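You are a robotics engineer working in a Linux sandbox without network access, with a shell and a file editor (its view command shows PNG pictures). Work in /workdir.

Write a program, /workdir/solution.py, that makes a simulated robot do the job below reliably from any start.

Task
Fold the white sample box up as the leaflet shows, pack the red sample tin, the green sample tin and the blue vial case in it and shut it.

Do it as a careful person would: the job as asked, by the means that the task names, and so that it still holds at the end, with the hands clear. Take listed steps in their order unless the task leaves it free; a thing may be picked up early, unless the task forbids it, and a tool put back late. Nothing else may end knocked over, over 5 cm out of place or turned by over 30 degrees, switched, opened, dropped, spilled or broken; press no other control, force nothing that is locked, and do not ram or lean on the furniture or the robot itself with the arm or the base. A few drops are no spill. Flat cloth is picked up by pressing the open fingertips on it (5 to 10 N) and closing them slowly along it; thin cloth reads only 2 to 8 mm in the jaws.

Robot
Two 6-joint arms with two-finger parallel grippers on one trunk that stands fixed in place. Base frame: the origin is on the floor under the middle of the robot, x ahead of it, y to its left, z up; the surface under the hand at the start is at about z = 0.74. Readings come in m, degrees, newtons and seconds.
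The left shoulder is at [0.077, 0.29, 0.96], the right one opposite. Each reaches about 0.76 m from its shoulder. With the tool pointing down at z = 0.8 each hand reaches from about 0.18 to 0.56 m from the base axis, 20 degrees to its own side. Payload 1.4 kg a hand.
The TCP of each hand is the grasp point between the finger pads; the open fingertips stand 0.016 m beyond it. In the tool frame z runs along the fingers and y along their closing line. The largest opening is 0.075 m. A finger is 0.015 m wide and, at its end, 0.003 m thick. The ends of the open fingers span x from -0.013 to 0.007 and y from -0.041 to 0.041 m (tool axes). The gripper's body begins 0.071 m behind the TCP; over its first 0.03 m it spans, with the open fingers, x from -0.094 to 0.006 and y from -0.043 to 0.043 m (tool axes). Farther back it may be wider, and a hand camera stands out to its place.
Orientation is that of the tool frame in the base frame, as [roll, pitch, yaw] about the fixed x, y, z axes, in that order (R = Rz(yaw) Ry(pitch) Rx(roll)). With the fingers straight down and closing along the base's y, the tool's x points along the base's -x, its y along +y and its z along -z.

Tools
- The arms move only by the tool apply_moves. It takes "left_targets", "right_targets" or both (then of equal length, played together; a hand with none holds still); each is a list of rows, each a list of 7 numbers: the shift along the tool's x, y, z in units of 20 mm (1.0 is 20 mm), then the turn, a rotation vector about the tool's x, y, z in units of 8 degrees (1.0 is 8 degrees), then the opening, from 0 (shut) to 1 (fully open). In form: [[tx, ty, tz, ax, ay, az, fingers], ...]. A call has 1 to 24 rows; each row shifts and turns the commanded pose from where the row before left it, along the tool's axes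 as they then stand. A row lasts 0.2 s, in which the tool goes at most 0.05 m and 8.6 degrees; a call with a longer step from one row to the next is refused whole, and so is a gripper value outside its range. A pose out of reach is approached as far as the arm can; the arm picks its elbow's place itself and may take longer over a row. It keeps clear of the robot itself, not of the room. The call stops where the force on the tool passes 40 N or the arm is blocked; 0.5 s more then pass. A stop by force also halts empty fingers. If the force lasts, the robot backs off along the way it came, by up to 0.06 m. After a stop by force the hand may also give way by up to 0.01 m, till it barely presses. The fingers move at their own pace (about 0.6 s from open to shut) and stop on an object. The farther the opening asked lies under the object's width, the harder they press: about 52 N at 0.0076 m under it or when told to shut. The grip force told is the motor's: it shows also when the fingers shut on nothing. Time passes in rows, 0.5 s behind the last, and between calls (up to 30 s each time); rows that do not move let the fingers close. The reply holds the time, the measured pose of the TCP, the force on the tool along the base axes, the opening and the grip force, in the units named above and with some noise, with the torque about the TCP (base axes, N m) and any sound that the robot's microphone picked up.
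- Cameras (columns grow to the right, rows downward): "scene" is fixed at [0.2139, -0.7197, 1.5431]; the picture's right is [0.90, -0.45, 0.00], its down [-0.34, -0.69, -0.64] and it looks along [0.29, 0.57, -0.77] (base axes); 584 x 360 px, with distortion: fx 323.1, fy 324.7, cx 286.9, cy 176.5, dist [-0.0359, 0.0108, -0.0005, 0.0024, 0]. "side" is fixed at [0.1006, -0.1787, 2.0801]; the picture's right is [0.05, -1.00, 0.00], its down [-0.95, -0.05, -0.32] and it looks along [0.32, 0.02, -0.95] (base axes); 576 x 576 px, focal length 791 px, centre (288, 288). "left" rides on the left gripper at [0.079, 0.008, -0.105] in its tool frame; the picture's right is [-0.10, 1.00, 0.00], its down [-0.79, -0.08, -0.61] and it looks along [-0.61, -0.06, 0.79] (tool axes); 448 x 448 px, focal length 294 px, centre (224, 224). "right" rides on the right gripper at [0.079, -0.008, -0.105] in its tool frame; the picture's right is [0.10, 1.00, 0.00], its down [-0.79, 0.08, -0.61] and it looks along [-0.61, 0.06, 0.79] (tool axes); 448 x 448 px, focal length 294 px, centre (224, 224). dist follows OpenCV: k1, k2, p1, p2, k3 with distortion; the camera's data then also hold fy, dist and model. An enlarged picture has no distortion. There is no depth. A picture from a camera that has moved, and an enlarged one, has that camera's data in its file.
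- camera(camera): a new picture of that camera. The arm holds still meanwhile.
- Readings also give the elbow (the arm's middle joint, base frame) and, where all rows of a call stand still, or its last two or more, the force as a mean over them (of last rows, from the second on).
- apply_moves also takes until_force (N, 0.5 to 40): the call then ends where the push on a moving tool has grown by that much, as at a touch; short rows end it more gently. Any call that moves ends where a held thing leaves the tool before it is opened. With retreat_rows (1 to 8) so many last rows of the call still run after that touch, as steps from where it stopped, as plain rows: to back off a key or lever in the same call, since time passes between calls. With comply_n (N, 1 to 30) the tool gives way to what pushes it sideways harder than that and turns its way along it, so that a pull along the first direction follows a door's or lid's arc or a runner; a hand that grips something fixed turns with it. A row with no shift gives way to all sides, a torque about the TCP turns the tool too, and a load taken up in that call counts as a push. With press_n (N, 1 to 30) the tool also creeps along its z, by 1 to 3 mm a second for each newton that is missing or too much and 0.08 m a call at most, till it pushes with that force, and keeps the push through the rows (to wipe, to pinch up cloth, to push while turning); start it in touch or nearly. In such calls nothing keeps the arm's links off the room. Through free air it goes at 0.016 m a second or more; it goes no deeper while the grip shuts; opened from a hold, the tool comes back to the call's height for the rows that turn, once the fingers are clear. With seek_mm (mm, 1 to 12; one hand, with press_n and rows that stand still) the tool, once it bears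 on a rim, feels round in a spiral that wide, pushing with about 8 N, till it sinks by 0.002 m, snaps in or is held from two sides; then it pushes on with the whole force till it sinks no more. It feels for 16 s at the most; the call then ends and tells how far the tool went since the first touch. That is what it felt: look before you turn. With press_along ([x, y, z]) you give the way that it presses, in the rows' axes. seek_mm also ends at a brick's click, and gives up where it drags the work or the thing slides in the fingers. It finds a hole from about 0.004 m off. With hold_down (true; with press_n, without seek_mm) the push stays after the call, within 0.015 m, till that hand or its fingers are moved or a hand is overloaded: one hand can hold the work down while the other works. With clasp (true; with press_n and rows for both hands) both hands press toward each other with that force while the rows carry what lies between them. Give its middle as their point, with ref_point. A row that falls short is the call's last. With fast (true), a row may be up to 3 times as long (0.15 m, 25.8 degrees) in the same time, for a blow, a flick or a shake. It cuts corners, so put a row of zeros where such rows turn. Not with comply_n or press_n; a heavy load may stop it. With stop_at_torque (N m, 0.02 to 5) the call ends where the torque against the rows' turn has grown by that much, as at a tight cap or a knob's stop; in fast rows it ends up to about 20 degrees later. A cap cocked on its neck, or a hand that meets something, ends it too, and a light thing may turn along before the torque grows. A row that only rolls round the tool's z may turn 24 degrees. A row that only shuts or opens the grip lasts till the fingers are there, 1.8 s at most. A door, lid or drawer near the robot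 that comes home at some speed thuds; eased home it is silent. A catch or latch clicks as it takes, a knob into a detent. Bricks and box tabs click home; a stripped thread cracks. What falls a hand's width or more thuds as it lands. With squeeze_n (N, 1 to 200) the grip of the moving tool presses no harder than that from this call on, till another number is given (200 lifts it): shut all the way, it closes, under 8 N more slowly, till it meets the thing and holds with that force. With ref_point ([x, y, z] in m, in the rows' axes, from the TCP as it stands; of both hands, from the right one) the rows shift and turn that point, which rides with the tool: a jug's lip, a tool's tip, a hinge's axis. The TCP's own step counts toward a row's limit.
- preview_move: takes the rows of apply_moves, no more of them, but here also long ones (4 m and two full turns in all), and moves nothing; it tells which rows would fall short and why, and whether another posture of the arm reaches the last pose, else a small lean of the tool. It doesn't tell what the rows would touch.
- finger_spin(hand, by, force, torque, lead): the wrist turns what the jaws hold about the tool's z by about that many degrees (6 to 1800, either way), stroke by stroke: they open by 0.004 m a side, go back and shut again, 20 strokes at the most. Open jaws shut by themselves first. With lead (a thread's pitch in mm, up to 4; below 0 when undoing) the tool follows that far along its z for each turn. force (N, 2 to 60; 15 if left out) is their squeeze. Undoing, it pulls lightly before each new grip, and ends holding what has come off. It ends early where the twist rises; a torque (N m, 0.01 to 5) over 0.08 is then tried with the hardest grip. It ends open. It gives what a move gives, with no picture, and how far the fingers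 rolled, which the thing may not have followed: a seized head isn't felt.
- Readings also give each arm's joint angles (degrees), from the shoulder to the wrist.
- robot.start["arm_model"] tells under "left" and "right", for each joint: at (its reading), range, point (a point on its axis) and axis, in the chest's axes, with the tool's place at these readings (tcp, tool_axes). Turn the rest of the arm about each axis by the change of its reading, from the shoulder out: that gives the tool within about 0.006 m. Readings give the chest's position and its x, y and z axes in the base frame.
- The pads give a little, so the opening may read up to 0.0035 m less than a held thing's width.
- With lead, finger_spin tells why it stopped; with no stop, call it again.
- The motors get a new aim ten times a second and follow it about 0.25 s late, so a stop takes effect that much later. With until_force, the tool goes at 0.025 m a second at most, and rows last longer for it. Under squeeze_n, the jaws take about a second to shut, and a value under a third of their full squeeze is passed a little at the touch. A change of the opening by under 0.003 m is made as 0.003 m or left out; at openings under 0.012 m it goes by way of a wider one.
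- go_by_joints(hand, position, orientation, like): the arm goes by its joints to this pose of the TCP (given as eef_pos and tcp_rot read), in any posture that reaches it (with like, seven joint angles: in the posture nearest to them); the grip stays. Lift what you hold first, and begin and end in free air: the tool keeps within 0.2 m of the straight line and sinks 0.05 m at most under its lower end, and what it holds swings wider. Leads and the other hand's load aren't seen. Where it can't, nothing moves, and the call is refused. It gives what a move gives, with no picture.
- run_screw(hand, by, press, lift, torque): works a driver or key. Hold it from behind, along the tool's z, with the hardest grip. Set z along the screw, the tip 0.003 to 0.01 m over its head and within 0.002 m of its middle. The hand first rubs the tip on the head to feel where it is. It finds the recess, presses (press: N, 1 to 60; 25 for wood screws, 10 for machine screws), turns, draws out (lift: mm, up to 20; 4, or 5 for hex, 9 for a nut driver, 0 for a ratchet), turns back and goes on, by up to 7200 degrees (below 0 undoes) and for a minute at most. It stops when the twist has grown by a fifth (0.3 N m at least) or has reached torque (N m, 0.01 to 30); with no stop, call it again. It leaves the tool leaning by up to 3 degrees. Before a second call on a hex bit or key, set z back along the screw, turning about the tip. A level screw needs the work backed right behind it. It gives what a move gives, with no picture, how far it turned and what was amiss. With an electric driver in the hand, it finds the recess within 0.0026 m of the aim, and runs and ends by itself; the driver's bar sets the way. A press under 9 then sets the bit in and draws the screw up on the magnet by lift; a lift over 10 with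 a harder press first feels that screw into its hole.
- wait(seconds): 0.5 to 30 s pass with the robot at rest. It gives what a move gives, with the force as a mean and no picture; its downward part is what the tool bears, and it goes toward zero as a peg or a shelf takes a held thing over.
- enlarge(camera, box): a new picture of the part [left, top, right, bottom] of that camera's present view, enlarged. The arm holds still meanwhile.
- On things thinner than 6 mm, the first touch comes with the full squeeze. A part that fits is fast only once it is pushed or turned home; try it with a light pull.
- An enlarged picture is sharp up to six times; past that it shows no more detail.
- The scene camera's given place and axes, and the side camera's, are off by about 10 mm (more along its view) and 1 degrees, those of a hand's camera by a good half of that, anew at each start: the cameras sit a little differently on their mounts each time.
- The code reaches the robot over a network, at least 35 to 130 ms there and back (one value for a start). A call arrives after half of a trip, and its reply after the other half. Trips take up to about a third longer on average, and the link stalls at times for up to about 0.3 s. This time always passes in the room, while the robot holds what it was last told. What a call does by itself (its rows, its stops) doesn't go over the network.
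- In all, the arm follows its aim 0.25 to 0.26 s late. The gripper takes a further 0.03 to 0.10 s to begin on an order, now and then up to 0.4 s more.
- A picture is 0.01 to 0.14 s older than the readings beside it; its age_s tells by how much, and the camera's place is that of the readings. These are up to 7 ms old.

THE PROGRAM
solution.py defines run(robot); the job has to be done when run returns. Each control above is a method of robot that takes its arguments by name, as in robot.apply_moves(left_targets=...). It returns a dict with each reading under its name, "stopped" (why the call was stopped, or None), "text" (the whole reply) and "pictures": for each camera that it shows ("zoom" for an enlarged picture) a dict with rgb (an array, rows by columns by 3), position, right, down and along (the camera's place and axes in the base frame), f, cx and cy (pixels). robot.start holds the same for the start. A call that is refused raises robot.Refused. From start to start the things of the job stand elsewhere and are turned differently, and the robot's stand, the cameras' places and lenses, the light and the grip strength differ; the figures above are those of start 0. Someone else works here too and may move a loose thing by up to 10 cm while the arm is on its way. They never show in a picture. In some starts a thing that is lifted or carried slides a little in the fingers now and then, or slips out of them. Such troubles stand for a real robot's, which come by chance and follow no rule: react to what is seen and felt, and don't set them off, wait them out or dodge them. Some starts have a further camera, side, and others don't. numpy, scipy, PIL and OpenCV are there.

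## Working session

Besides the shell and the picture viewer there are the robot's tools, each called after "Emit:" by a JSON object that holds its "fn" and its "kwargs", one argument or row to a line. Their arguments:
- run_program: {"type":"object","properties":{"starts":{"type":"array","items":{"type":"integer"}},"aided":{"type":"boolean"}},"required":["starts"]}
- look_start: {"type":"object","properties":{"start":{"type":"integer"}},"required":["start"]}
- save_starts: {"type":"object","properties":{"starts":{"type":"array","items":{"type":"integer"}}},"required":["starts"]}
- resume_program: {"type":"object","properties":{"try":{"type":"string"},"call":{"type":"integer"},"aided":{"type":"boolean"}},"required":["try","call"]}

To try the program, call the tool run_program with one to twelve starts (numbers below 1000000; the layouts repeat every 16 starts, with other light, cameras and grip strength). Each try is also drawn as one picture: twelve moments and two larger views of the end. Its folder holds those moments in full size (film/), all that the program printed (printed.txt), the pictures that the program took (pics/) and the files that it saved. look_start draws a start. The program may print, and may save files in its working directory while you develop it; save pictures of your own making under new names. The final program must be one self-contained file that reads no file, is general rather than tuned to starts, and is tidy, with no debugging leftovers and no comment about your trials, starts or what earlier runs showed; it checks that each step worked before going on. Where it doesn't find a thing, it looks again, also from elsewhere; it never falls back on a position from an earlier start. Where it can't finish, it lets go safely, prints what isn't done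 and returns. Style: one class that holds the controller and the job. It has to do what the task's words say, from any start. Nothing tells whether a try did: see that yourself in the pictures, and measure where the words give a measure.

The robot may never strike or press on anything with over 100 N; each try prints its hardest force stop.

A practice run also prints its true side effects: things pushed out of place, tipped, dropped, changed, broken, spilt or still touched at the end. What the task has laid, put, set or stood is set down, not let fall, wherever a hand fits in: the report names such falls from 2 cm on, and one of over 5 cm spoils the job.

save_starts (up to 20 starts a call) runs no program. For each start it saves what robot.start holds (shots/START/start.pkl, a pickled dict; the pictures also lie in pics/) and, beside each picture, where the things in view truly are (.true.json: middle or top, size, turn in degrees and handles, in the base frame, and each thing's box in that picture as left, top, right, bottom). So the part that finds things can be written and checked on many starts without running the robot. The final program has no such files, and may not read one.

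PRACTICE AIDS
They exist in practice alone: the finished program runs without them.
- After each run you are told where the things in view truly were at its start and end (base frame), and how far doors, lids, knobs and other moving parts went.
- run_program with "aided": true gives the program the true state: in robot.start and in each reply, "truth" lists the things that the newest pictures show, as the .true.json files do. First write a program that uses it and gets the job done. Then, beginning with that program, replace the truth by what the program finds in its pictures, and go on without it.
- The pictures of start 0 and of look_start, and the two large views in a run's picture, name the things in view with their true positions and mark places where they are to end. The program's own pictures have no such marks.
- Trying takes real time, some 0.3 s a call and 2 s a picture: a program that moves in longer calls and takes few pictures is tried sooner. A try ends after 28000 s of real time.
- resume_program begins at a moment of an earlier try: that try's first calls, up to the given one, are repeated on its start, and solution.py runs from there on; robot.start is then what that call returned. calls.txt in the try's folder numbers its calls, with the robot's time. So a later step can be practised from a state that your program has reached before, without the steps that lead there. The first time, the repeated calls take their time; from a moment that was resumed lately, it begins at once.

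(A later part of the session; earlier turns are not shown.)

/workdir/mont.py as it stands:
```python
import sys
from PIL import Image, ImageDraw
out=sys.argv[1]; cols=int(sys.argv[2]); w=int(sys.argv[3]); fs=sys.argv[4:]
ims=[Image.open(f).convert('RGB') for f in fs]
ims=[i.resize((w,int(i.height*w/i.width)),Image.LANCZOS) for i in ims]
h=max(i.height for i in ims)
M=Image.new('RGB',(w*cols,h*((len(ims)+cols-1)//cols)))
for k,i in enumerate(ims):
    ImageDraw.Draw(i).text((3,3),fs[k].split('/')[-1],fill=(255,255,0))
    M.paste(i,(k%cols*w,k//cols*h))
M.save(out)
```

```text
truly, at the end (base frame, m): white sample box middle [0.381, -0.013, 0.741], turned 177.0 degrees; red sample tin middle [0.351, 0.018, 0.753], turned 75.0 degrees; white sample box inside top [0.381, -0.015, 0.743], turned 177.0 degrees; green sample tin middle [0.349, -0.04, 0.753], turned 164.0 degrees; blue vial case middle [0.412, -0.003, 0.753], turned -92.0 degrees; white sample box wall top middle [0.384, 0.065, 0.791], turned to 89.2 degrees (shut 90.0, open 0.0); white sample box right front ear middle [0.327, 0.068, 0.766], turned to 89.6 degrees (shut 90.0, open 0.0); white sample box front wall middle [0.385, 0.068, 0.766], turned to 89.4 degrees (shut 90.0, open 0.0); white sample box inner wall middle [0.384, 0.061, 0.766], turned to 90.0 degrees (shut 90.0, open 0.0); white sample box lid flap middle [0.384, 0.057, 0.771], turned to 87.2 degrees (shut 90.0, open 0.0); white sample box right back ear middle [0.318, -0.089, 0.766], turned to 89.5 degrees (shut 90.0, open 0.0); white sample box back wall middle [0.377, -0.096, 0.766], turned to 87.4 degrees (shut 90.0, open 0.0); white sample box left front ear middle [0.442, 0.062, 0.766], turned to 89.6 degrees (shut 90.0, open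 0.0); white sample box left back ear middle [0.436, -0.095, 0.766], turned to 89.4 degrees (shut 90.0, open 0.0); white sample box right side middle [0.294, -0.009, 0.766], turned to 90.5 degrees (shut 90.0, open 0.0); white sample box right lid wing middle [0.3, -0.013, 0.772], turned to 95.7 degrees (shut 90.0, open 0.0)
truly, parts that move: white sample box right side turns from 90 (shut) to 0 (open) degrees: 0 at the start, 0 to 160 on the way, 90.5 at the end; white sample box right back ear turns from 90 (shut) to 0 (open) degrees: 0 at the start, -75.4 to 158.9 on the way, 89.5 at the end; white sample box right front ear turns from 90 (shut) to 0 (open) degrees: -0 at the start, -75.4 to 153.7 on the way, 89.6 at the end; white sample box back wall turns from 90 (shut) to 0 (open) degrees: -0 at the start, -1.3 to 90.5 on the way, 87.4 at the end; white sample box inner wall turns from 90 (shut) to 0 (open) degrees: 0 at the start, 0 to 138.3 on the way, 90 at the end; white sample box right lid wing turns from 90 (shut) to 0 (open) degrees: 0 at the start, 0 to 165 on the way, 95.7 at the end; white sample box front wall turns from 90 (shut) to 0 (open) degrees: -0 at the start, -0.4 to 90.7 on the way, 89.4 at the end; white sample box wall top turns from 90 (shut) to 0 (open) degrees: -0 at the start, -0.6 to 90.4 on the way, 89.2 at the end
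The box is folded, packed and shut.

start 315: the program ran to its end; ended at 956 s after 440 calls; force stops 0; side effects: none; picture: runs/099_start315/film.png
truly, at the start (base frame, m): white sample box middle [0.468, -0.182, 0.741], turned -175.0 degrees; red sample tin middle [0.405, 0.253, 0.75], turned 163.0 degrees; white sample box inside top [0.468, -0.183, 0.743], turned -175.0 degrees; green sample tin middle [0.517, 0.145, 0.75], turned 66.0 degrees; blue vial case middle [0.623, 0.126, 0.75], turned 121.0 degrees; white sample box right front ear middle [0.348, -0.084, 0.741], turned to -0.0 degrees (shut 90.0, open 0.0); white sample box right side middle [0.357, -0.191, 0.741], turned to 0.0 degrees (shut 90.0, open 0.0); white sample box front wall middle [0.459, -0.076, 0.741], turned to -0.0 degrees (shut 90.0, open 0.0); white sample box wall top middle [0.457, -0.048, 0.741], turned to -0.0 degrees (shut 90.0, open 0.0); white sample box inner wall middle [0.454, -0.021, 0.741], turned to 0.0 degrees (shut 90.0, open 0.0); white sample box right back ear middle [0.367, -0.297, 0.741], turned to 0.0 degrees (shut 90.0, open 0.0); white sample box back wall middle [0.477, -0.288, 0.741], turned to -0.0 degrees (shut 90.0, open 0.0); white sample box left front ear middle [0.57, -0.065, 0.741], turned to -0.0 degrees (shut 90.0, open 0.0); white sample box left side middle [0.579, -0.172, 0.741], turned to 0.0 degrees (shut 90.0, open 0.0); white sample box right lid wing middle [0.386, -0.4, 0.741], turned to 0.0 degrees (shut 90.0, open 0.0); white sample box left back ear middle [0.588, -0.278, 0.741], turned to 0.0 degrees (shut 90.0, open 0.0)
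truly, at the end (base frame, m): white sample box middle [0.405, -0.012, 0.741], turned -180.0 degrees; red sample tin middle [0.373, 0.019, 0.753], turned 73.0 degrees; white sample box inside top [0.405, -0.014, 0.743], turned -180.0 degrees; green sample tin middle [0.376, -0.039, 0.753], turned -20.0 degrees; blue vial case middle [0.44, 0.001, 0.753], turned 91.0 degrees; white sample box wall top middle [0.405, 0.066, 0.791], turned to 84.1 degrees (shut 90.0, open 0.0); white sample box right front ear middle [0.348, 0.066, 0.766], turned to 89.6 degrees (shut 90.0, open 0.0); white sample box right back ear middle [0.347, -0.091, 0.766], turned to 89.4 degrees (shut 90.0, open 0.0); white sample box front wall middle [0.405, 0.07, 0.766], turned to 89.4 degrees (shut 90.0, open 0.0); white sample box back wall middle [0.406, -0.095, 0.766], turned to 87.4 degrees (shut 90.0, open 0.0); white sample box inner wall middle [0.405, 0.062, 0.767], turned to 95.0 degrees (shut 90.0, open 0.0); white sample box lid flap middle [0.405, 0.058, 0.771], turned to 87.3 degrees (shut 90.0, open 0.0); white sample box left front ear middle [0.462, 0.066, 0.766], turned to 89.6 degrees (shut 90.0, open 0.0); white sample box left back ear middle [0.465, -0.091, 0.766], turned to 89.4 degrees (shut 90.0, open 0.0); white sample box lid middle [0.405, -0.019, 0.791], turned to 92.3 degrees (shut 90.0, open 0.0); white sample box right side middle [0.319, -0.013, 0.766], turned to 90.0 degrees (shut 90.0, open 0.0)
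truly, parts that move: white sample box right front ear turns from 90 (shut) to 0 (open) degrees: -0 at the start, -73 to 153.6 on the way, 89.6 at the end; white sample box right side turns from 90 (shut) to 0 (open) degrees: 0 at the start, 0 to 159.3 on the way, 90 at the end; white sample box front wall turns from 90 (shut) to 0 (open) degrees: -0 at the start, -0.2 to 90.7 on the way, 89.4 at the end; white sample box wall top turns from 90 (shut) to 0 (open) degrees: -0 at the start, -0.6 to 84.8 on the way, 84.1 at the end; white sample box inner wall turns from 90 (shut) to 0 (open) degrees: 0 at the start, -0.1 to 137.6 on the way, 95 at the end; white sample box right back ear turns from 90 (shut) to 0 (open) degrees: 0 at the start, -73 to 160.4 on the way, 89.4 at the end; white sample box back wall turns from 90 (shut) to 0 (open) degrees: -0 at the start, -1.2 to 90.6 on the way, 87.4 at the end; white sample box left front ear turns from 90 (shut) to 0 (open) degrees: -0 at the start, -69.4 to 153.9 on the way, 89.6 at the end
The box is folded, packed and shut.

start 416: the program ran to its end; ended at 901 s after 415 calls; force stops 0; side effects: none; picture: runs/099_start416/film.png
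truly, at the start (base frame, m): white sample box middle [0.515, -0.199, 0.741], turned 166.0 degrees; red sample tin middle [0.554, 0.121, 0.75], turned 42.0 degrees; white sample box inside top [0.515, -0.201, 0.743], turned 166.0 degrees; green sample tin middle [0.47, 0.084, 0.75], turned 9.0 degrees; blue vial case middle [0.654, 0.147, 0.75], turned -45.0 degrees; white sample box right side middle [0.407, -0.172, 0.741], turned to 0.0 degrees (shut 90.0, open 0.0); white sample box right back ear middle [0.382, -0.274, 0.741], turned to 0.0 degrees (shut 90.0, open 0.0); white sample box right front ear middle [0.434, -0.068, 0.741], turned to -0.0 degrees (shut 90.0, open 0.0); white sample box back wall middle [0.489, -0.302, 0.741], turned to -0.0 degrees (shut 90.0, open 0.0); white sample box right lid wing middle [0.366, -0.378, 0.741], turned to 0.0 degrees (shut 90.0, open 0.0); white sample box front wall middle [0.541, -0.096, 0.741], turned to -0.0 degrees (shut 90.0, open 0.0); white sample box lid middle [0.464, -0.4, 0.741], turned to 0.0 degrees (shut 90.0, open 0.0); white sample box wall top middle [0.548, -0.069, 0.741], turned to -0.0 degrees (shut 90.0, open 0.0); white sample box inner wall middle [0.555, -0.042, 0.741], turned to 0.0 degrees (shut 90.0, open 0.0); white sample box left side middle [0.623, -0.226, 0.741], turned to 0.0 degrees (shut 90.0, open 0.0); white sample box left back ear middle [0.597, -0.329, 0.741], turned to 0.0 degrees (shut 90.0, open 0.0)
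truly, at the end (base frame, m): white sample box middle [0.411, -0.009, 0.741], turned 179.0 degrees; red sample tin middle [0.379, 0.023, 0.753], turned -48.0 degrees; white sample box inside top [0.411, -0.01, 0.743], turned 179.0 degrees; green sample tin middle [0.381, -0.034, 0.753], turned -71.0 degrees; blue vial case middle [0.446, 0.004, 0.753], turned -91.0 degrees; white sample box right front ear middle [0.355, 0.07, 0.766], turned to 89.6 degrees (shut 90.0, open 0.0); white sample box wall top middle [0.412, 0.07, 0.791], turned to 87.9 degrees (shut 90.0, open 0.0); white sample box front wall middle [0.412, 0.073, 0.766], turned to 89.4 degrees (shut 90.0, open 0.0); white sample box right back ear middle [0.351, -0.086, 0.766], turned to 89.6 degrees (shut 90.0, open 0.0); white sample box lid flap middle [0.412, 0.062, 0.775], turned to 88.4 degrees (shut 90.0, open 0.0); white sample box inner wall middle [0.412, 0.066, 0.767], turned to 91.3 degrees (shut 90.0, open 0.0); white sample box back wall middle [0.41, -0.091, 0.766], turned to 87.3 degrees (shut 90.0, open 0.0); white sample box left front ear middle [0.469, 0.069, 0.766], turned to 89.6 degrees (shut 90.0, open 0.0); white sample box left back ear middle [0.469, -0.088, 0.766], turned to 89.4 degrees (shut 90.0, open 0.0); white sample box right side middle [0.324, -0.008, 0.766], turned to 90.1 degrees (shut 90.0, open 0.0); white sample box right lid wing middle [0.331, -0.011, 0.774], turned to 96.2 degrees (shut 90.0, open 0.0)
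truly, parts that move: white sample box right side turns from 90 (shut) to 0 (open) degrees: 0 at the start, 0 to 159.7 on the way, 90.1 at the end; white sample box right back ear turns from 90 (shut) to 0 (open) degrees: 0 at the start, -74.4 to 159.6 on the way, 89.6 at the end; white sample box right front ear turns from 90 (shut) to 0 (open) degrees: -0 at the start, -74.5 to 154.6 on the way, 89.6 at the end; white sample box back wall turns from 90 (shut) to 0 (open) degrees: -0 at the start, -1.3 to 90.5 on the way, 87.3 at the end; white sample box right lid wing turns from 90 (shut) to 0 (open) degrees: 0 at the start, 0 to 165.7 on the way, 96.2 at the end; white sample box front wall turns from 90 (shut) to 0 (open) degrees: -0 at the start, -0.4 to 90.7 on the way, 89.4 at the end; white sample box lid turns from 90 (shut) to 0 (open) degrees: 0 at the start, -0.2 to 90.9 on the way, 90.9 at the end; white sample box wall top turns from 90 (shut) to 0 (open) degrees: -0 at the start, -0.6 to 89.3 on the way, 87.9 at the end
The box is folded, packed and shut.

start 417: the program ran to its end; ended at 799 s after 383 calls; force stops 0; side effects: none; picture: runs/099_start417/film.png
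truly, at the start (base frame, m): white sample box middle [0.413, -0.06, 0.741], turned -168.0 degrees; red sample tin middle [0.609, 0.262, 0.75], turned -163.0 degrees; white sample box inside top [0.413, -0.062, 0.743], turned -168.0 degrees; green sample tin middle [0.442, 0.226, 0.75], turned -115.0 degrees; blue vial case middle [0.312, 0.186, 0.75], turned -86.0 degrees; white sample box right side middle [0.304, -0.084, 0.741], turned to 0.0 degrees (shut 90.0, open 0.0); white sample box right back ear middle [0.327, -0.187, 0.741], turned to 0.0 degrees (shut 90.0, open 0.0); white sample box right front ear middle [0.281, 0.021, 0.741], turned to -0.0 degrees (shut 90.0, open 0.0); white sample box back wall middle [0.435, -0.164, 0.741], turned to -0.0 degrees (shut 90.0, open 0.0); white sample box front wall middle [0.39, 0.044, 0.741], turned to -0.0 degrees (shut 90.0, open 0.0); white sample box wall top middle [0.384, 0.071, 0.741], turned to -0.0 degrees (shut 90.0, open 0.0); white sample box inner wall middle [0.378, 0.098, 0.741], turned to 0.0 degrees (shut 90.0, open 0.0); white sample box left side middle [0.521, -0.036, 0.741], turned to 0.0 degrees (shut 90.0, open 0.0); white sample box right lid wing middle [0.359, -0.287, 0.741], turned to 0.0 degrees (shut 90.0, open 0.0); white sample box lid middle [0.457, -0.262, 0.741], turned to 0.0 degrees (shut 90.0, open 0.0); white sample box left back ear middle [0.544, -0.139, 0.741], turned to 0.0 degrees (shut 90.0, open 0.0)
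truly, at the end (base frame, m): white sample box middle [0.409, -0.003, 0.741], turned 179.0 degrees; red sample tin middle [0.378, 0.029, 0.753], turned 106.0 degrees; white sample box inside top [0.409, -0.004, 0.743], turned 179.0 degrees; green sample tin middle [0.379, -0.029, 0.753], turned 165.0 degrees; blue vial case middle [0.443, 0.009, 0.753], turned -91.0 degrees; white sample box wall top middle [0.411, 0.076, 0.791], turned to 87.8 degrees (shut 90.0, open 0.0); white sample box front wall middle [0.411, 0.079, 0.766], turned to 89.4 degrees (shut 90.0, open 0.0); white sample box inner wall middle [0.411, 0.072, 0.767], turned to 91.4 degrees (shut 90.0, open 0.0); white sample box lid flap middle [0.411, 0.068, 0.771], turned to 87.3 degrees (shut 90.0, open 0.0); white sample box back wall middle [0.408, -0.085, 0.766], turned to 87.4 degrees (shut 90.0, open 0.0); white sample box left front ear middle [0.468, 0.075, 0.766], turned to 89.6 degrees (shut 90.0, open 0.0); white sample box left back ear middle [0.467, -0.082, 0.766], turned to 89.4 degrees (shut 90.0, open 0.0); white sample box right side middle [0.323, -0.001, 0.766], turned to 90.4 degrees (shut 90.0, open 0.0); white sample box right lid wing middle [0.329, -0.005, 0.772], turned to 94.8 degrees (shut 90.0, open 0.0); white sample box lid middle [0.409, -0.01, 0.791], turned to 92.3 degrees (shut 90.0, open 0.0); white sample box left lid wing middle [0.49, -0.008, 0.772], turned to 94.8 degrees (shut 90.0, open 0.0)
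truly, parts that move: white sample box right side turns from 90 (shut) to 0 (open) degrees: 0 at the start, 0 to 159.7 on the way, 90.4 at the end; white sample box right back ear turns from 90 (shut) to 0 (open) degrees: 0 at the start, -74.2 to 159.8 on the way, 89.5 at the end; white sample box right front ear turns from 90 (shut) to 0 (open) degrees: -0 at the start, -74.2 to 154.3 on the way, 89.6 at the end; white sample box back wall turns from 90 (shut) to 0 (open) degrees: -0 at the start, -1.3 to 90.6 on the way, 87.4 at the end; white sample box front wall turns from 90 (shut) to 0 (open) degrees: -0 at the start, -0.3 to 90.7 on the way, 89.4 at the end; white sample box wall top turns from 90 (shut) to 0 (open) degrees: -0 at the start, -0.6 to 89.2 on the way, 87.8 at the end; white sample box inner wall turns from 90 (shut) to 0 (open) degrees: 0 at the start, -0.1 to 136 on the way, 91.4 at the end; white sample box left side turns from 90 (shut) to 0 (open) degrees: 0 at the start, 0 to 160.3 on the way, 90.2 at the end
The box is folded, packed and shut.

start 418: the program ran to its end; ended at 900 s after 423 calls; force stops 0; side effects: none; picture: runs/099_start418/film.png
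truly, at the start (base frame, m): white sample box middle [0.46, -0.203, 0.741], turned -164.0 degrees; red sample tin middle [0.646, 0.112, 0.75], turned 94.0 degrees; white sample box inside top [0.461, -0.204, 0.743], turned -164.0 degrees; green sample tin middle [0.484, 0.089, 0.75], turned -5.0 degrees; blue vial case middle [0.637, -0.03, 0.75], turned 124.0 degrees; white sample box right front ear middle [0.324, -0.13, 0.741], turned to -0.0 degrees (shut 90.0, open 0.0); white sample box right side middle [0.353, -0.233, 0.741], turned to 0.0 degrees (shut 90.0, open 0.0); white sample box front wall middle [0.431, -0.1, 0.741], turned to -0.0 degrees (shut 90.0, open 0.0); white sample box wall top middle [0.423, -0.074, 0.741], turned to -0.0 degrees (shut 90.0, open 0.0); white sample box inner wall middle [0.416, -0.047, 0.741], turned to 0.0 degrees (shut 90.0, open 0.0); white sample box right back ear middle [0.382, -0.335, 0.741], turned to 0.0 degrees (shut 90.0, open 0.0); white sample box back wall middle [0.489, -0.305, 0.741], turned to -0.0 degrees (shut 90.0, open 0.0); white sample box left front ear middle [0.537, -0.069, 0.741], turned to -0.0 degrees (shut 90.0, open 0.0); white sample box left side middle [0.567, -0.172, 0.741], turned to 0.0 degrees (shut 90.0, open 0.0); white sample box left back ear middle [0.596, -0.274, 0.741], turned to 0.0 degrees (shut 90.0, open 0.0); white sample box right lid wing middle [0.421, -0.433, 0.741], turned to 0.0 degrees (shut 90.0, open 0.0)
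truly, at the end (base frame, m): white sample box middle [0.397, -0.022, 0.741], turned 179.0 degrees; red sample tin middle [0.364, 0.01, 0.753], turned -61.0 degrees; white sample box inside top [0.397, -0.023, 0.743], turned 179.0 degrees; green sample tin middle [0.367, -0.047, 0.753], turned -87.0 degrees; blue vial case middle [0.429, -0.012, 0.753], turned 89.0 degrees; white sample box wall top middle [0.397, 0.057, 0.791], turned to 88.9 degrees (shut 90.0, open 0.0); white sample box right front ear middle [0.34, 0.057, 0.766], turned to 89.6 degrees (shut 90.0, open 0.0); white sample box front wall middle [0.397, 0.06, 0.766], turned to 89.4 degrees (shut 90.0, open 0.0); white sample box right back ear middle [0.337, -0.1, 0.766], turned to 89.6 degrees (shut 90.0, open 0.0); white sample box inner wall middle [0.397, 0.053, 0.767], turned to 90.3 degrees (shut 90.0, open 0.0); white sample box lid flap middle [0.397, 0.049, 0.771], turned to 87.2 degrees (shut 90.0, open 0.0); white sample box back wall middle [0.396, -0.104, 0.766], turned to 87.4 degrees (shut 90.0, open 0.0); white sample box left front ear middle [0.455, 0.056, 0.766], turned to 89.6 degrees (shut 90.0, open 0.0); white sample box left back ear middle [0.455, -0.101, 0.766], turned to 89.4 degrees (shut 90.0, open 0.0); white sample box right side middle [0.31, -0.021, 0.766], turned to 90.1 degrees (shut 90.0, open 0.0); white sample box right lid wing middle [0.316, -0.025, 0.772], turned to 94.1 degrees (shut 90.0, open 0.0)
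truly, parts that move: white sample box right front ear turns from 90 (shut) to 0 (open) degrees: -0 at the start, -75 to 154 on the way, 89.6 at the end; white sample box right side turns from 90 (shut) to 0 (open) degrees: 0 at the start, 0 to 159.9 on the way, 90.1 at the end; white sample box front wall turns from 90 (shut) to 0 (open) degrees: -0 at the start, -0.5 to 90.7 on the way, 89.4 at the end; white sample box wall top turns from 90 (shut) to 0 (open) degrees: -0 at the start, -0.6 to 89.6 on the way, 88.9 at the end; white sample box inner wall turns from 90 (shut) to 0 (open) degrees: 0 at the start, 0 to 137.7 on the way, 90.3 at the end; white sample box right back ear turns from 90 (shut) to 0 (open) degrees: 0 at the start, -75 to 160.6 on the way, 89.6 at the end; white sample box back wall turns from 90 (shut) to 0 (open) degrees: -0 at the start, -1.6 to 90.6 on the way, 87.4 at the end; white sample box left front ear turns from 90 (shut) to 0 (open) degrees: -0 at the start, -76.7 to 152.1 on the way, 89.6 at the end
The box is folded, packed and shut.

start 420: the program ran to its end; ended at 958 s after 461 calls; force stops 1, the hardest at 40 N; side effects: none; picture: runs/099_start420/film.png
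truly, at the start (base frame, m): white sample box middle [0.446, -0.243, 0.741], turned -157.0 degrees; red sample tin middle [0.398, 0.11, 0.75], turned -48.0 degrees; white sample box inside top [0.446, -0.244, 0.743], turned -157.0 degrees; green sample tin middle [0.448, 0.02, 0.75], turned 75.0 degrees; blue vial case middle [0.649, 0.095, 0.75], turned 64.0 degrees; white sample box right front ear middle [0.301, -0.187, 0.741], turned to -0.0 degrees (shut 90.0, open 0.0); white sample box right side middle [0.343, -0.286, 0.741], turned to 0.0 degrees (shut 90.0, open 0.0); white sample box front wall middle [0.404, -0.145, 0.741], turned to -0.0 degrees (shut 90.0, open 0.0); white sample box wall top middle [0.393, -0.119, 0.741], turned to -0.0 degrees (shut 90.0, open 0.0); white sample box inner wall middle [0.382, -0.094, 0.741], turned to 0.0 degrees (shut 90.0, open 0.0); white sample box right back ear middle [0.385, -0.383, 0.741], turned to 0.0 degrees (shut 90.0, open 0.0); white sample box back wall middle [0.487, -0.34, 0.741], turned to -0.0 degrees (shut 90.0, open 0.0); white sample box left front ear middle [0.506, -0.1, 0.741], turned to -0.0 degrees (shut 90.0, open 0.0); white sample box left side middle [0.548, -0.199, 0.741], turned to 0.0 degrees (shut 90.0, open 0.0); white sample box left back ear middle [0.589, -0.296, 0.741], turned to 0.0 degrees (shut 90.0, open 0.0); white sample box right lid wing middle [0.435, -0.476, 0.741], turned to 0.0 degrees (shut 90.0, open 0.0)
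truly, at the end (base frame, m): white sample box middle [0.393, -0.015, 0.741], turned 180.0 degrees; red sample tin middle [0.362, 0.015, 0.753], turned -133.0 degrees; white sample box inside top [0.393, -0.017, 0.743], turned 180.0 degrees; green sample tin middle [0.364, -0.04, 0.753], turned 1.0 degrees; blue vial case middle [0.427, -0.003, 0.753], turned -90.0 degrees; white sample box wall top middle [0.393, 0.064, 0.791], turned to 89.1 degrees (shut 90.0, open 0.0); white sample box right front ear middle [0.336, 0.064, 0.766], turned to 89.6 degrees (shut 90.0, open 0.0); white sample box front wall middle [0.393, 0.067, 0.766], turned to 89.4 degrees (shut 90.0, open 0.0); white sample box right back ear middle [0.333, -0.093, 0.766], turned to 89.4 degrees (shut 90.0, open 0.0); white sample box back wall middle [0.392, -0.098, 0.766], turned to 87.4 degrees (shut 90.0, open 0.0); white sample box inner wall middle [0.393, 0.06, 0.766], turned to 90.5 degrees (shut 90.0, open 0.0); white sample box lid flap middle [0.393, 0.055, 0.771], turned to 86.7 degrees (shut 90.0, open 0.0); white sample box left back ear middle [0.451, -0.094, 0.766], turned to 89.4 degrees (shut 90.0, open 0.0); white sample box left front ear middle [0.45, 0.063, 0.766], turned to 89.6 degrees (shut 90.0, open 0.0); white sample box lid middle [0.393, -0.022, 0.791], turned to 92.4 degrees (shut 90.0, open 0.0); white sample box right side middle [0.306, -0.015, 0.766], turned to 90.2 degrees (shut 90.0, open 0.0)
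truly, parts that move: white sample box right front ear turns from 90 (shut) to 0 (open) degrees: -0 at the start, -73.8 to 154.3 on the way, 89.6 at the end; white sample box right side turns from 90 (shut) to 0 (open) degrees: 0 at the start, 0 to 159.5 on the way, 90.2 at the end; white sample box front wall turns from 90 (shut) to 0 (open) degrees: -0 at the start, -0.7 to 90.7 on the way, 89.4 at the end; white sample box wall top turns from 90 (shut) to 0 (open) degrees: -0 at the start, -0.6 to 90.4 on the way, 89.1 at the end; white sample box inner wall turns from 90 (shut) to 0 (open) degrees: 0 at the start, 0 to 137.8 on the way, 90.5 at the end; white sample box right back ear turns from 90 (shut) to 0 (open) degrees: 0 at the start, -73.8 to 159.8 on the way, 89.4 at the end; white sample box back wall turns from 90 (shut) to 0 (open) degrees: -0 at the start, -2.5 to 90.6 on the way, 87.4 at the end; white sample box left front ear turns from 90 (shut) to 0 (open) degrees: -0 at the start, -75.3 to 153.3 on the way, 89.6 at the end
The box is folded, packed and shut.

start 421: the program ran to its end; ended at 951 s after 437 calls; force stops 0; side effects: none; picture: runs/099_start421/film.png
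truly, at the start (base frame, m): white sample box middle [0.492, -0.259, 0.741], turned -179.0 degrees; red sample tin middle [0.477, -0.009, 0.75], turned 140.0 degrees; white sample box inside top [0.493, -0.261, 0.743], turned -179.0 degrees; green sample tin middle [0.501, 0.12, 0.75], turned 150.0 degrees; blue vial case middle [0.597, 0.014, 0.75], turned -170.0 degrees; white sample box right side middle [0.381, -0.261, 0.741], turned to 0.0 degrees (shut 90.0, open 0.0); white sample box right front ear middle [0.38, -0.153, 0.741], turned to -0.0 degrees (shut 90.0, open 0.0); white sample box right back ear middle [0.383, -0.366, 0.741], turned to 0.0 degrees (shut 90.0, open 0.0); white sample box front wall middle [0.491, -0.153, 0.741], turned to -0.0 degrees (shut 90.0, open 0.0); white sample box wall top middle [0.491, -0.125, 0.741], turned to -0.0 degrees (shut 90.0, open 0.0); white sample box back wall middle [0.494, -0.366, 0.741], turned to -0.0 degrees (shut 90.0, open 0.0); white sample box inner wall middle [0.491, -0.098, 0.741], turned to 0.0 degrees (shut 90.0, open 0.0); white sample box right lid wing middle [0.394, -0.471, 0.741], turned to 0.0 degrees (shut 90.0, open 0.0); white sample box lid middle [0.495, -0.467, 0.741], turned to 0.0 degrees (shut 90.0, open 0.0); white sample box left side middle [0.604, -0.258, 0.741], turned to 0.0 degrees (shut 90.0, open 0.0); white sample box left front ear middle [0.602, -0.151, 0.741], turned to -0.0 degrees (shut 90.0, open 0.0)
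truly, at the end (base frame, m): white sample box middle [0.389, -0.004, 0.741], turned -180.0 degrees; white sample box inside top [0.389, -0.006, 0.743], turned -180.0 degrees; green sample tin middle [0.36, -0.031, 0.753], turned 76.0 degrees; blue vial case middle [0.42, 0.006, 0.753], turned 91.0 degrees; white sample box wall top middle [0.388, 0.074, 0.791], turned to 88.9 degrees (shut 90.0, open 0.0); white sample box right front ear middle [0.331, 0.074, 0.766], turned to 89.6 degrees (shut 90.0, open 0.0); white sample box front wall middle [0.388, 0.077, 0.766], turned to 89.4 degrees (shut 90.0, open 0.0); white sample box inner wall middle [0.389, 0.07, 0.766], turned to 90.2 degrees (shut 90.0, open 0.0); white sample box lid flap middle [0.389, 0.066, 0.773], turned to 87.8 degrees (shut 90.0, open 0.0); white sample box back wall middle [0.389, -0.087, 0.766], turned to 87.4 degrees (shut 90.0, open 0.0); white sample box left front ear middle [0.446, 0.074, 0.766], turned to 89.6 degrees (shut 90.0, open 0.0); white sample box left back ear middle [0.448, -0.083, 0.766], turned to 89.4 degrees (shut 90.0, open 0.0); white sample box right side middle [0.302, -0.005, 0.766], turned to 90.1 degrees (shut 90.0, open 0.0); white sample box right lid wing middle [0.308, -0.009, 0.773], turned to 94.4 degrees (shut 90.0, open 0.0); white sample box lid middle [0.389, -0.012, 0.792], turned to 91.7 degrees (shut 90.0, open 0.0); white sample box left lid wing middle [0.469, -0.008, 0.773], turned to 96.5 degrees (shut 90.0, open 0.0)
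truly, parts that move: white sample box right side turns from 90 (shut) to 0 (open) degrees: 0 at the start, 0 to 159.6 on the way, 90.1 at the end; white sample box right front ear turns from 90 (shut) to 0 (open) degrees: -0 at the start, -74.2 to 154 on the way, 89.6 at the end; white sample box right back ear turns from 90 (shut) to 0 (open) degrees: 0 at the start, -74.2 to 160.8 on the way, 89.4 at the end; white sample box front wall turns from 90 (shut) to 0 (open) degrees: -0 at the start, -0.8 to 90.7 on the way, 89.4 at the end; white sample box wall top turns from 90 (shut) to 0 (open) degrees: -0 at the start, -0.7 to 89.9 on the way, 88.9 at the end; white sample box back wall turns from 90 (shut) to 0 (open) degrees: -0 at the start, -2.3 to 90.6 on the way, 87.4 at the end; white sample box inner wall turns from 90 (shut) to 0 (open) degrees: 0 at the start, -0.1 to 138.4 on the way, 90.2 at the end; white sample box right lid wing turns from 90 (shut) to 0 (open) degrees: 0 at the start, 0 to 162.4 on the way, 94.4 at the end
The box is folded, packed and shut.

start 422: the program ran to its end; ended at 854 s after 397 calls; force stops 0; side effects: none; picture: runs/099_start422/film.png
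truly, at the start (base frame, m): white sample box middle [0.353, -0.139, 0.741], turned -156.0 degrees; red sample tin middle [0.654, 0.135, 0.75], turned -54.0 degrees; white sample box inside top [0.354, -0.141, 0.743], turned -156.0 degrees; green sample tin middle [0.516, 0.075, 0.75], turned -105.0 degrees; blue vial case middle [0.432, 0.291, 0.75], turned -61.0 degrees; white sample box back wall middle [0.396, -0.237, 0.741], turned to -0.0 degrees (shut 90.0, open 0.0); white sample box right side middle [0.251, -0.184, 0.741], turned to 0.0 degrees (shut 90.0, open 0.0); white sample box inner wall middle [0.288, 0.009, 0.741], turned to 0.0 degrees (shut 90.0, open 0.0); white sample box left side middle [0.455, -0.095, 0.741], turned to 0.0 degrees (shut 90.0, open 0.0); white sample box right back ear middle [0.294, -0.281, 0.741], turned to 0.0 degrees (shut 90.0, open 0.0); white sample box wall top middle [0.299, -0.016, 0.741], turned to -0.0 degrees (shut 90.0, open 0.0); white sample box front wall middle [0.31, -0.042, 0.741], turned to -0.0 degrees (shut 90.0, open 0.0); white sample box left back ear middle [0.497, -0.191, 0.741], turned to 0.0 degrees (shut 90.0, open 0.0); white sample box left front ear middle [0.411, 0.004, 0.741], turned to -0.0 degrees (shut 90.0, open 0.0); white sample box right front ear middle [0.208, -0.086, 0.741], turned to -0.0 degrees (shut 90.0, open 0.0); white sample box lid middle [0.436, -0.329, 0.741], turned to 0.0 degrees (shut 90.0, open 0.0)
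truly, at the end (base frame, m): white sample box middle [0.4, -0.004, 0.741], turned -179.0 degrees; red sample tin middle [0.369, 0.028, 0.753], turned -144.0 degrees; white sample box inside top [0.4, -0.006, 0.743], turned -179.0 degrees; green sample tin middle [0.374, -0.031, 0.753], turned 122.0 degrees; blue vial case middle [0.436, 0.011, 0.753], turned -90.0 degrees; white sample box wall top middle [0.399, 0.074, 0.791], turned to 88.5 degrees (shut 90.0, open 0.0); white sample box right front ear middle [0.342, 0.074, 0.766], turned to 89.6 degrees (shut 90.0, open 0.0); white sample box front wall middle [0.399, 0.078, 0.766], turned to 89.4 degrees (shut 90.0, open 0.0); white sample box inner wall middle [0.399, 0.071, 0.767], turned to 90.7 degrees (shut 90.0, open 0.0); white sample box back wall middle [0.401, -0.087, 0.766], turned to 87.4 degrees (shut 90.0, open 0.0); white sample box lid flap middle [0.399, 0.066, 0.773], turned to 87.7 degrees (shut 90.0, open 0.0); white sample box left front ear middle [0.456, 0.075, 0.766], turned to 89.6 degrees (shut 90.0, open 0.0); white sample box left back ear middle [0.46, -0.082, 0.766], turned to 89.4 degrees (shut 90.0, open 0.0); white sample box right side middle [0.314, -0.005, 0.766], turned to 90.4 degrees (shut 90.0, open 0.0); white sample box right lid wing middle [0.32, -0.009, 0.773], turned to 94.0 degrees (shut 90.0, open 0.0); white sample box lid middle [0.4, -0.011, 0.792], turned to 91.8 degrees (shut 90.0, open 0.0)
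truly, parts that move: white sample box back wall turns from 90 (shut) to 0 (open) degrees: -0 at the start, -1.6 to 90.6 on the way, 87.4 at the end; white sample box right side turns from 90 (shut) to 0 (open) degrees: 0 at the start, 0 to 159.4 on the way, 90.4 at the end; white sample box inner wall turns from 90 (shut) to 0 (open) degrees: 0 at the start, 0 to 138.8 on the way, 90.7 at the end; white sample box left side turns from 90 (shut) to 0 (open) degrees: 0 at the start, 0 to 159.9 on the way, 90.1 at the end; white sample box right back ear turns from 90 (shut) to 0 (open) degrees: 0 at the start, -73.5 to 160.7 on the way, 89.4 at the end; white sample box wall top turns from 90 (shut) to 0 (open) degrees: -0 at the start, -0.7 to 89.1 on the way, 88.5 at the end; white sample box front wall turns from 90 (shut) to 0 (open) degrees: -0 at the start, -0.7 to 90.7 on the way, 89.4 at the end; white sample box left back ear turns from 90 (shut) to 0 (open) degrees: 0 at the start, -75.2 to 156 on the way, 89.4 at the end
The box is folded, packed and shut.

start 423: the program ran to its end; ended at 882 s after 401 calls; force stops 0; side effects: none; picture: runs/099_start423/film.png
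truly, at the start (base frame, m): white sample box middle [0.459, -0.033, 0.741], turned -174.0 degrees; red sample tin middle [0.415, 0.246, 0.75], turned 111.0 degrees; white sample box inside top [0.459, -0.035, 0.743], turned -174.0 degrees; green sample tin middle [0.63, 0.142, 0.75], turned 32.0 degrees; blue vial case middle [0.657, 0.014, 0.75], turned -66.0 degrees; white sample box right back ear middle [0.359, -0.149, 0.741], turned to 0.0 degrees (shut 90.0, open 0.0); white sample box right side middle [0.348, -0.044, 0.741], turned to 0.0 degrees (shut 90.0, open 0.0); white sample box inner wall middle [0.443, 0.128, 0.741], turned to 0.0 degrees (shut 90.0, open 0.0); white sample box right front ear middle [0.338, 0.063, 0.741], turned to -0.0 degrees (shut 90.0, open 0.0); white sample box wall top middle [0.446, 0.1, 0.741], turned to -0.0 degrees (shut 90.0, open 0.0); white sample box back wall middle [0.47, -0.139, 0.741], turned to -0.0 degrees (shut 90.0, open 0.0); white sample box right lid wing middle [0.379, -0.253, 0.741], turned to 0.0 degrees (shut 90.0, open 0.0); white sample box front wall middle [0.449, 0.073, 0.741], turned to -0.0 degrees (shut 90.0, open 0.0); white sample box lid middle [0.48, -0.239, 0.741], turned to 0.0 degrees (shut 90.0, open 0.0); white sample box left front ear middle [0.559, 0.085, 0.741], turned to -0.0 degrees (shut 90.0, open 0.0); white sample box left back ear middle [0.58, -0.127, 0.741], turned to 0.0 degrees (shut 90.0, open 0.0)
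truly, at the end (base frame, m): white sample box middle [0.415, -0.001, 0.741], turned -180.0 degrees; white sample box inside top [0.415, -0.003, 0.743], turned -180.0 degrees; green sample tin middle [0.388, -0.027, 0.753], turned -62.0 degrees; blue vial case middle [0.447, 0.007, 0.753], turned -90.0 degrees; white sample box right front ear middle [0.357, 0.077, 0.766], turned to 89.6 degrees (shut 90.0, open 0.0); white sample box wall top middle [0.415, 0.077, 0.791], turned to 88.2 degrees (shut 90.0, open 0.0); white sample box back wall middle [0.415, -0.084, 0.766], turned to 87.4 degrees (shut 90.0, open 0.0); white sample box front wall middle [0.415, 0.081, 0.766], turned to 89.4 degrees (shut 90.0, open 0.0); white sample box lid flap middle [0.415, 0.069, 0.774], turned to 88.1 degrees (shut 90.0, open 0.0); white sample box inner wall middle [0.415, 0.073, 0.767], turned to 91.0 degrees (shut 90.0, open 0.0); white sample box left back ear middle [0.474, -0.079, 0.766], turned to 89.5 degrees (shut 90.0, open 0.0); white sample box left front ear middle [0.472, 0.077, 0.766], turned to 89.6 degrees (shut 90.0, open 0.0); white sample box right side middle [0.328, -0.002, 0.766], turned to 90.1 degrees (shut 90.0, open 0.0); white sample box right lid wing middle [0.335, -0.005, 0.774], turned to 95.1 degrees (shut 90.0, open 0.0); white sample box lid middle [0.415, -0.009, 0.792], turned to 91.3 degrees (shut 90.0, open 0.0); white sample box left lid wing middle [0.495, -0.005, 0.774], turned to 95.5 degrees (shut 90.0, open 0.0)
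truly, parts that move: white sample box right back ear turns from 90 (shut) to 0 (open) degrees: 0 at the start, -73.8 to 159.4 on the way, 89.5 at the end; white sample box right side turns from 90 (shut) to 0 (open) degrees: 0 at the start, 0 to 159.6 on the way, 90.1 at the end; white sample box inner wall turns from 90 (shut) to 0 (open) degrees: 0 at the start, 0 to 137.2 on the way, 91 at the end; white sample box right front ear turns from 90 (shut) to 0 (open) degrees: -0 at the start, -73.9 to 153.9 on the way, 89.6 at the end; white sample box wall top turns from 90 (shut) to 0 (open) degrees: -0 at the start, -0.5 to 89.3 on the way, 88.2 at the end; white sample box back wall turns from 90 (shut) to 0 (open) degrees: -0 at the start, -1 to 90.6 on the way, 87.4 at the end; white sample box right lid wing turns from 90 (shut) to 0 (open) degrees: 0 at the start, 0 to 163.7 on the way, 95.1 at the end; white sample box front wall turns from 90 (shut) to 0 (open) degrees: -0 at the start, -0.5 to 90.7 on the way, 89.4 at the end
The box is folded, packed and shut.

start 424: the program ran to its end; ended at 870 s after 412 calls; force stops 0; side effects: none; picture: runs/099_start424/film.png
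truly, at the start (base frame, m): white sample box middle [0.507, -0.041, 0.741], turned -151.0 degrees; red sample tin middle [0.384, 0.182, 0.75], turned 111.0 degrees; white sample box inside top [0.508, -0.043, 0.743], turned -151.0 degrees; green sample tin middle [0.413, 0.282, 0.75], turned 154.0 degrees; blue vial case middle [0.551, 0.266, 0.75], turned -39.0 degrees; white sample box right front ear middle [0.358, -0.002, 0.741], turned to -0.0 degrees (shut 90.0, open 0.0); white sample box inner wall middle [0.428, 0.099, 0.741], turned to 0.0 degrees (shut 90.0, open 0.0); white sample box right side middle [0.41, -0.096, 0.741], turned to 0.0 degrees (shut 90.0, open 0.0); white sample box wall top middle [0.441, 0.076, 0.741], turned to -0.0 degrees (shut 90.0, open 0.0); white sample box front wall middle [0.455, 0.051, 0.741], turned to -0.0 degrees (shut 90.0, open 0.0); white sample box left front ear middle [0.551, 0.107, 0.741], turned to -0.0 degrees (shut 90.0, open 0.0); white sample box right back ear middle [0.462, -0.188, 0.741], turned to 0.0 degrees (shut 90.0, open 0.0); white sample box back wall middle [0.559, -0.134, 0.741], turned to -0.0 degrees (shut 90.0, open 0.0); white sample box left side middle [0.604, 0.013, 0.741], turned to 0.0 degrees (shut 90.0, open 0.0); white sample box right lid wing middle [0.522, -0.274, 0.741], turned to 0.0 degrees (shut 90.0, open 0.0); white sample box lid middle [0.608, -0.222, 0.741], turned to 0.0 degrees (shut 90.0, open 0.0)
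truly, at the end (base frame, m): white sample box middle [0.402, 0.004, 0.741], turned -179.0 degrees; white sample box inside top [0.402, 0.002, 0.743], turned -179.0 degrees; green sample tin middle [0.371, -0.023, 0.753], turned 76.0 degrees; blue vial case middle [0.437, 0.017, 0.753], turned -88.0 degrees; white sample box right front ear middle [0.343, 0.081, 0.766], turned to 89.6 degrees (shut 90.0, open 0.0); white sample box wall top middle [0.4, 0.083, 0.791], turned to 88.5 degrees (shut 90.0, open 0.0); white sample box right back ear middle [0.345, -0.075, 0.766], turned to 89.6 degrees (shut 90.0, open 0.0); white sample box front wall middle [0.4, 0.086, 0.766], turned to 89.4 degrees (shut 90.0, open 0.0); white sample box back wall middle [0.403, -0.079, 0.766], turned to 87.4 degrees (shut 90.0, open 0.0); white sample box inner wall middle [0.4, 0.079, 0.767], turned to 90.7 degrees (shut 90.0, open 0.0); white sample box lid flap middle [0.401, 0.074, 0.773], turned to 87.9 degrees (shut 90.0, open 0.0); white sample box left back ear middle [0.462, -0.073, 0.766], turned to 89.4 degrees (shut 90.0, open 0.0); white sample box left front ear middle [0.458, 0.084, 0.766], turned to 89.6 degrees (shut 90.0, open 0.0); white sample box right side middle [0.316, 0.002, 0.766], turned to 90.7 degrees (shut 90.0, open 0.0); white sample box right lid wing middle [0.321, -0.001, 0.773], turned to 94.6 degrees (shut 90.0, open 0.0); white sample box lid middle [0.402, -0.003, 0.792], turned to 91.5 degrees (shut 90.0, open 0.0)
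truly, parts that move: white sample box right front ear turns from 90 (shut) to 0 (open) degrees: -0 at the start, -74.8 to 154.6 on the way, 89.6 at the end; white sample box inner wall turns from 90 (shut) to 0 (open) degrees: 0 at the start, 0 to 137.7 on the way, 90.7 at the end; white sample box right side turns from 90 (shut) to 0 (open) degrees: 0 at the start, 0 to 159.8 on the way, 90.7 at the end; white sample box wall top turns from 90 (shut) to 0 (open) degrees: -0 at the start, -0.8 to 89.7 on the way, 88.5 at the end; white sample box front wall turns from 90 (shut) to 0 (open) degrees: -0 at the start, -1 to 90.7 on the way, 89.4 at the end; white sample box left front ear turns from 90 (shut) to 0 (open) degrees: -0 at the start, -76 to 152.7 on the way, 89.6 at the end; white sample box right back ear turns from 90 (shut) to 0 (open) degrees: 0 at the start, -74.7 to 160.3 on the way, 89.6 at the end; white sample box back wall turns from 90 (shut) to 0 (open) degrees: -0 at the start, -2.1 to 90.6 on the way, 87.4 at the end
The box is folded, packed and shut.
```

```bash
cd /workdir
fs=""; for s in 313 421 423 424; do fs="$fs $(ls runs/099_start$s/pics/*.png | tail -4 | sed -n '1p;3p;4p')"; done; python3 mont.py v/mchk.png 6 300 $fs
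for d in runs/098_start* runs/099_start*; do echo -n "$d: "; cat $d/printed.txt | tr '\n' ' '; echo; done | awk '{print $2,$3,$4,$5,$6,$7,$8}' | sort | uniq -c; ls runs/099_start420
```

```text
     24 The box is folded, packed and shut.
calls.txt
film
film.png
pics
printed.txt
solution.py
```

View /workdir/v/mchk.png

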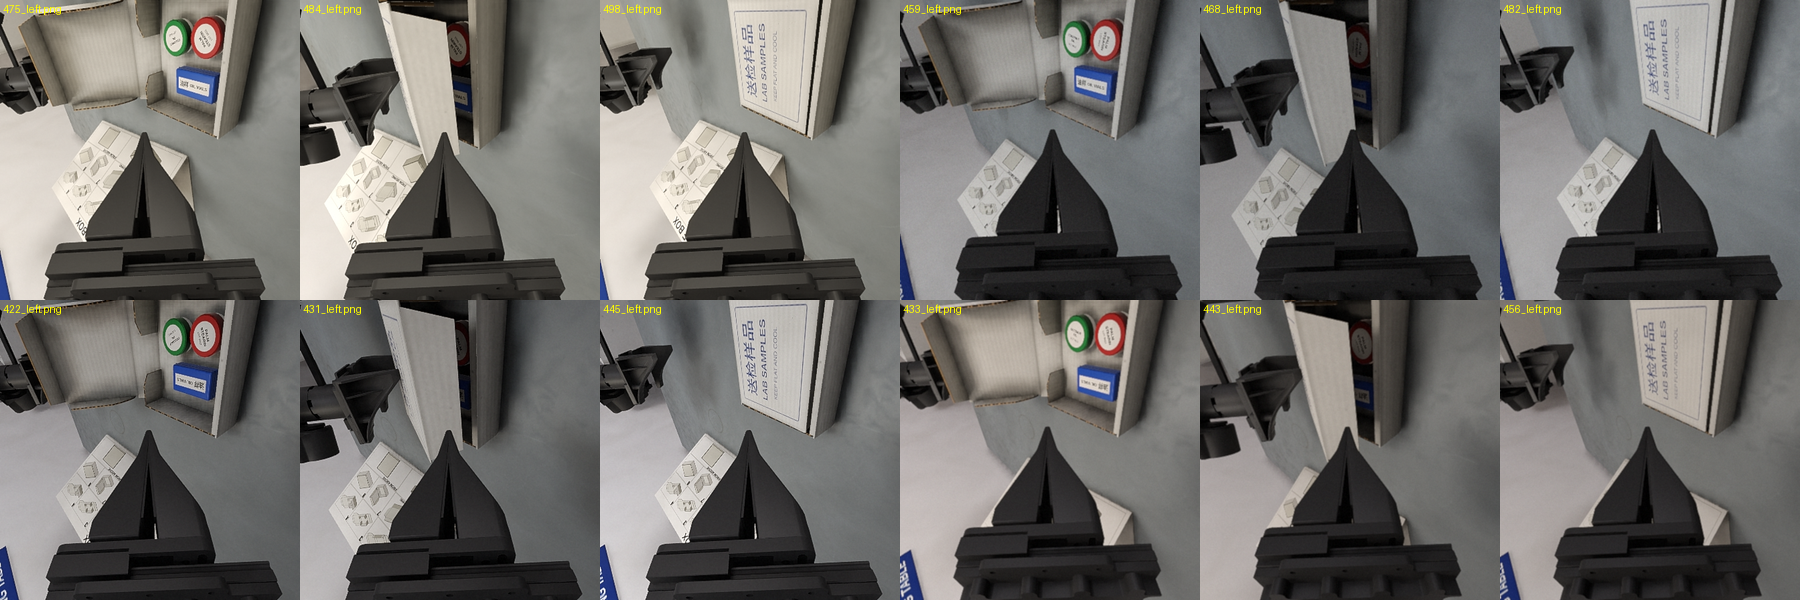

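```bash
cd /workdir && cmp solution.py runs/099_start424/solution.py && cmp solution.py runs/098_start300/solution.py && echo same; grep -nE "open\(|pickle|imwrite|truth|print\(|^import|^from|^class|TODO" solution.py; python3 -m pyflakes solution.py 2>&1 | head; grep -n "#" solution.py | grep -v -- "-----" | cut -d'#' -f2- | cut -c1-130
for d in runs/098_start* runs/099_start*; do echo -n "${d#*start}:$(( ($(grep -c go_by_joints $d/calls.txt)-4)/2 )) "; done; echo
```

```text
same
7:import re
8:from collections import namedtuple
9:from contextlib import suppress
10:from functools import partial
11:from itertools import product
12:from types import SimpleNamespace as Record
14:import cv2
15:import numpy as np
16:from scipy.ndimage import map_coordinates
17:from scipy.optimize import least_squares
18:from scipy.spatial.transform import Rotation
533:class Mishap(Exception):
537:class BoxJob:
1759:            print('The box is folded, packed and shut.')
1761:            print(f'Stopped: {trouble}. Not done: {", ".join(self.undone())}.')
python3.13: No module named pyflakes
 the third of the seven readings is no joint
 of the arm's weight, N m
 lag of each joint by friction, degrees
 and what each further N m adds to it
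 of each joint's servo, N m a degree
 the fingers' end, from the TCP
 The panels that are lifted from the table: where on the crease, which way they lie from it and how far, and the
 slant of the hand that brings one fingertip down to the table while the other stands on the card.
 What lies behind the tip may be the darker part of the patch.
 such a panel may be in the shade, and darker than what lies behind it
 Each item's colour channel, outline, width in the jaws and lowest coloured height; then its spot in the box,
 and the hand's yaw there, which keeps the gripper's body clear of the lid's wings.
 Each arm's error in the joints, true less read, as five terms a joint: zero offset, flex, drag by friction,
 play, and a rest that fades with the posture. The estimate holds the box's x, y, z and yaw before them.
 a command much farther from the hand than this counts as a blocked arm
 with the elbow straighter than this, the hand drifts from its readings for seconds after a move
 and it is kept from getting straighter than this
 the folds at which the back wall may stay once the lid has been lifted
 from here the left camera sees the whole box with its lid
 the left one, from above
 From where the left camera seeks the items (base frame), and the row in which they wait while the box is folded.
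 at this height an item clears the walls even if it has slid down in the fingers
 the leaflet stands beyond this x
 The room that the flat blank and the fingers at its edges take up.
 The ways to pinch a flat panel: the tilt added to its slant, and how far inside the crease the inner fingertip ends.
 Where the left hand holds the card down, how it is turned, and its force.
 How each lifted panel is swept: at which spot of its crease, with what turn and opening of the tool, how far the
 pushing fingertip stays from the card, the lean that the tool adds, the fold to reach, the force added for the ears,
 the fold to keep, and how the card is held meanwhile.
 The panels of the double front wall, and where along it and with what turn the left hand rolls it.
 at full stretch the tool leans outward to get there
 at a joint's limit the tool's turn gives way, not its place
 The robot also stops where a panel of the box passes out from between the fingers.
 a wide turn has to go the way that the joints can
 shadows are as dark as the fingers
 How the tool's pose about its TCP, as seen from the box, changes with the estimate.
 The right forearm lies over the left wrist.
 any faster, the fingertips chatter
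 at the far panels the arm has no force to spare for a tug
 at the near ones it is stiff, and bears on less
 A lean along the crease can spare the wrist, but it weakens the bite.
 The load comes off first, or the opening jaws would drive the inner fingertip into the card.
 the panel doesn't show edge on, so open jaws then go inward
 the ear is looked at from beside it, since it doesn't show edge on
 the wall has been rolled before, and has sprung back or stuck
 The gripper's body now lies over the middle of the ridge and presses it down.
 One fingertip comes to rest on the front wall's ridge, so the other leaves the lid flush with it.
 The farther out, the softer the arm.
 an item that has slid down in the fingers lands early
 more of the box shows from over its front wall
 the near creases have to be on the table while they are pressed
 on its way to the left the blank has to pass in front of the leaflet
 the right hand has to reach beyond it
 the hand on the card goes last
300:0 301:0 302:0 303:1 304:1 305:2 306:1 307:2 308:1 309:0 310:3 311:2 312:1 313:0 314:0 315:1 416:0 417:1 418:0 420:2 421:1 422:1 423:0 424:0 
```

```bash
cd /workdir && for d in runs/098_start* runs/099_start*; do n=$(grep go_by_joints $d/calls.txt | sed -n '3,$p' | head -n -2 | awk 'NR%2==1{printf "%d ", $2}'); [ -n "$n" ] && echo "${d#*start}: recoveries at t= $n"; done; python3 - <<'E'
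import glob,re
# left-camera pictures taken after the last right-camera picture: more than usual would mean a repeated pick
for d in sorted(glob.glob('runs/09[89]_start*')):
    f=sorted(glob.glob(d+'/pics/*.png')); k=max(i for i,x in enumerate(f) if x.endswith('right.png'))
    print(d[-3:],len(f)-k-1,end=' | ')
E
```

```text
303: recoveries at t= 561 
304: recoveries at t= 592 
305: recoveries at t= 507 554 
306: recoveries at t= 566 
307: recoveries at t= 774 787 
308: recoveries at t= 627 
310: recoveries at t= 17 36 125 
311: recoveries at t= 129 142 
312: recoveries at t= 555 
315: recoveries at t= 639 
417: recoveries at t= 496 
420: recoveries at t= 132 638 
421: recoveries at t= 17 
422: recoveries at t= 88 
300 16 | 301 15 | 302 16 | 303 18 | 304 16 | 305 16 | 306 18 | 307 17 | 308 16 | 309 16 | 310 16 | 311 17 | 312 17 | 313 15 | 314 16 | 315 16 | 416 16 | 417 16 | 418 17 | 420 17 | 421 15 | 422 16 | 423 17 | 424 17 | 
```

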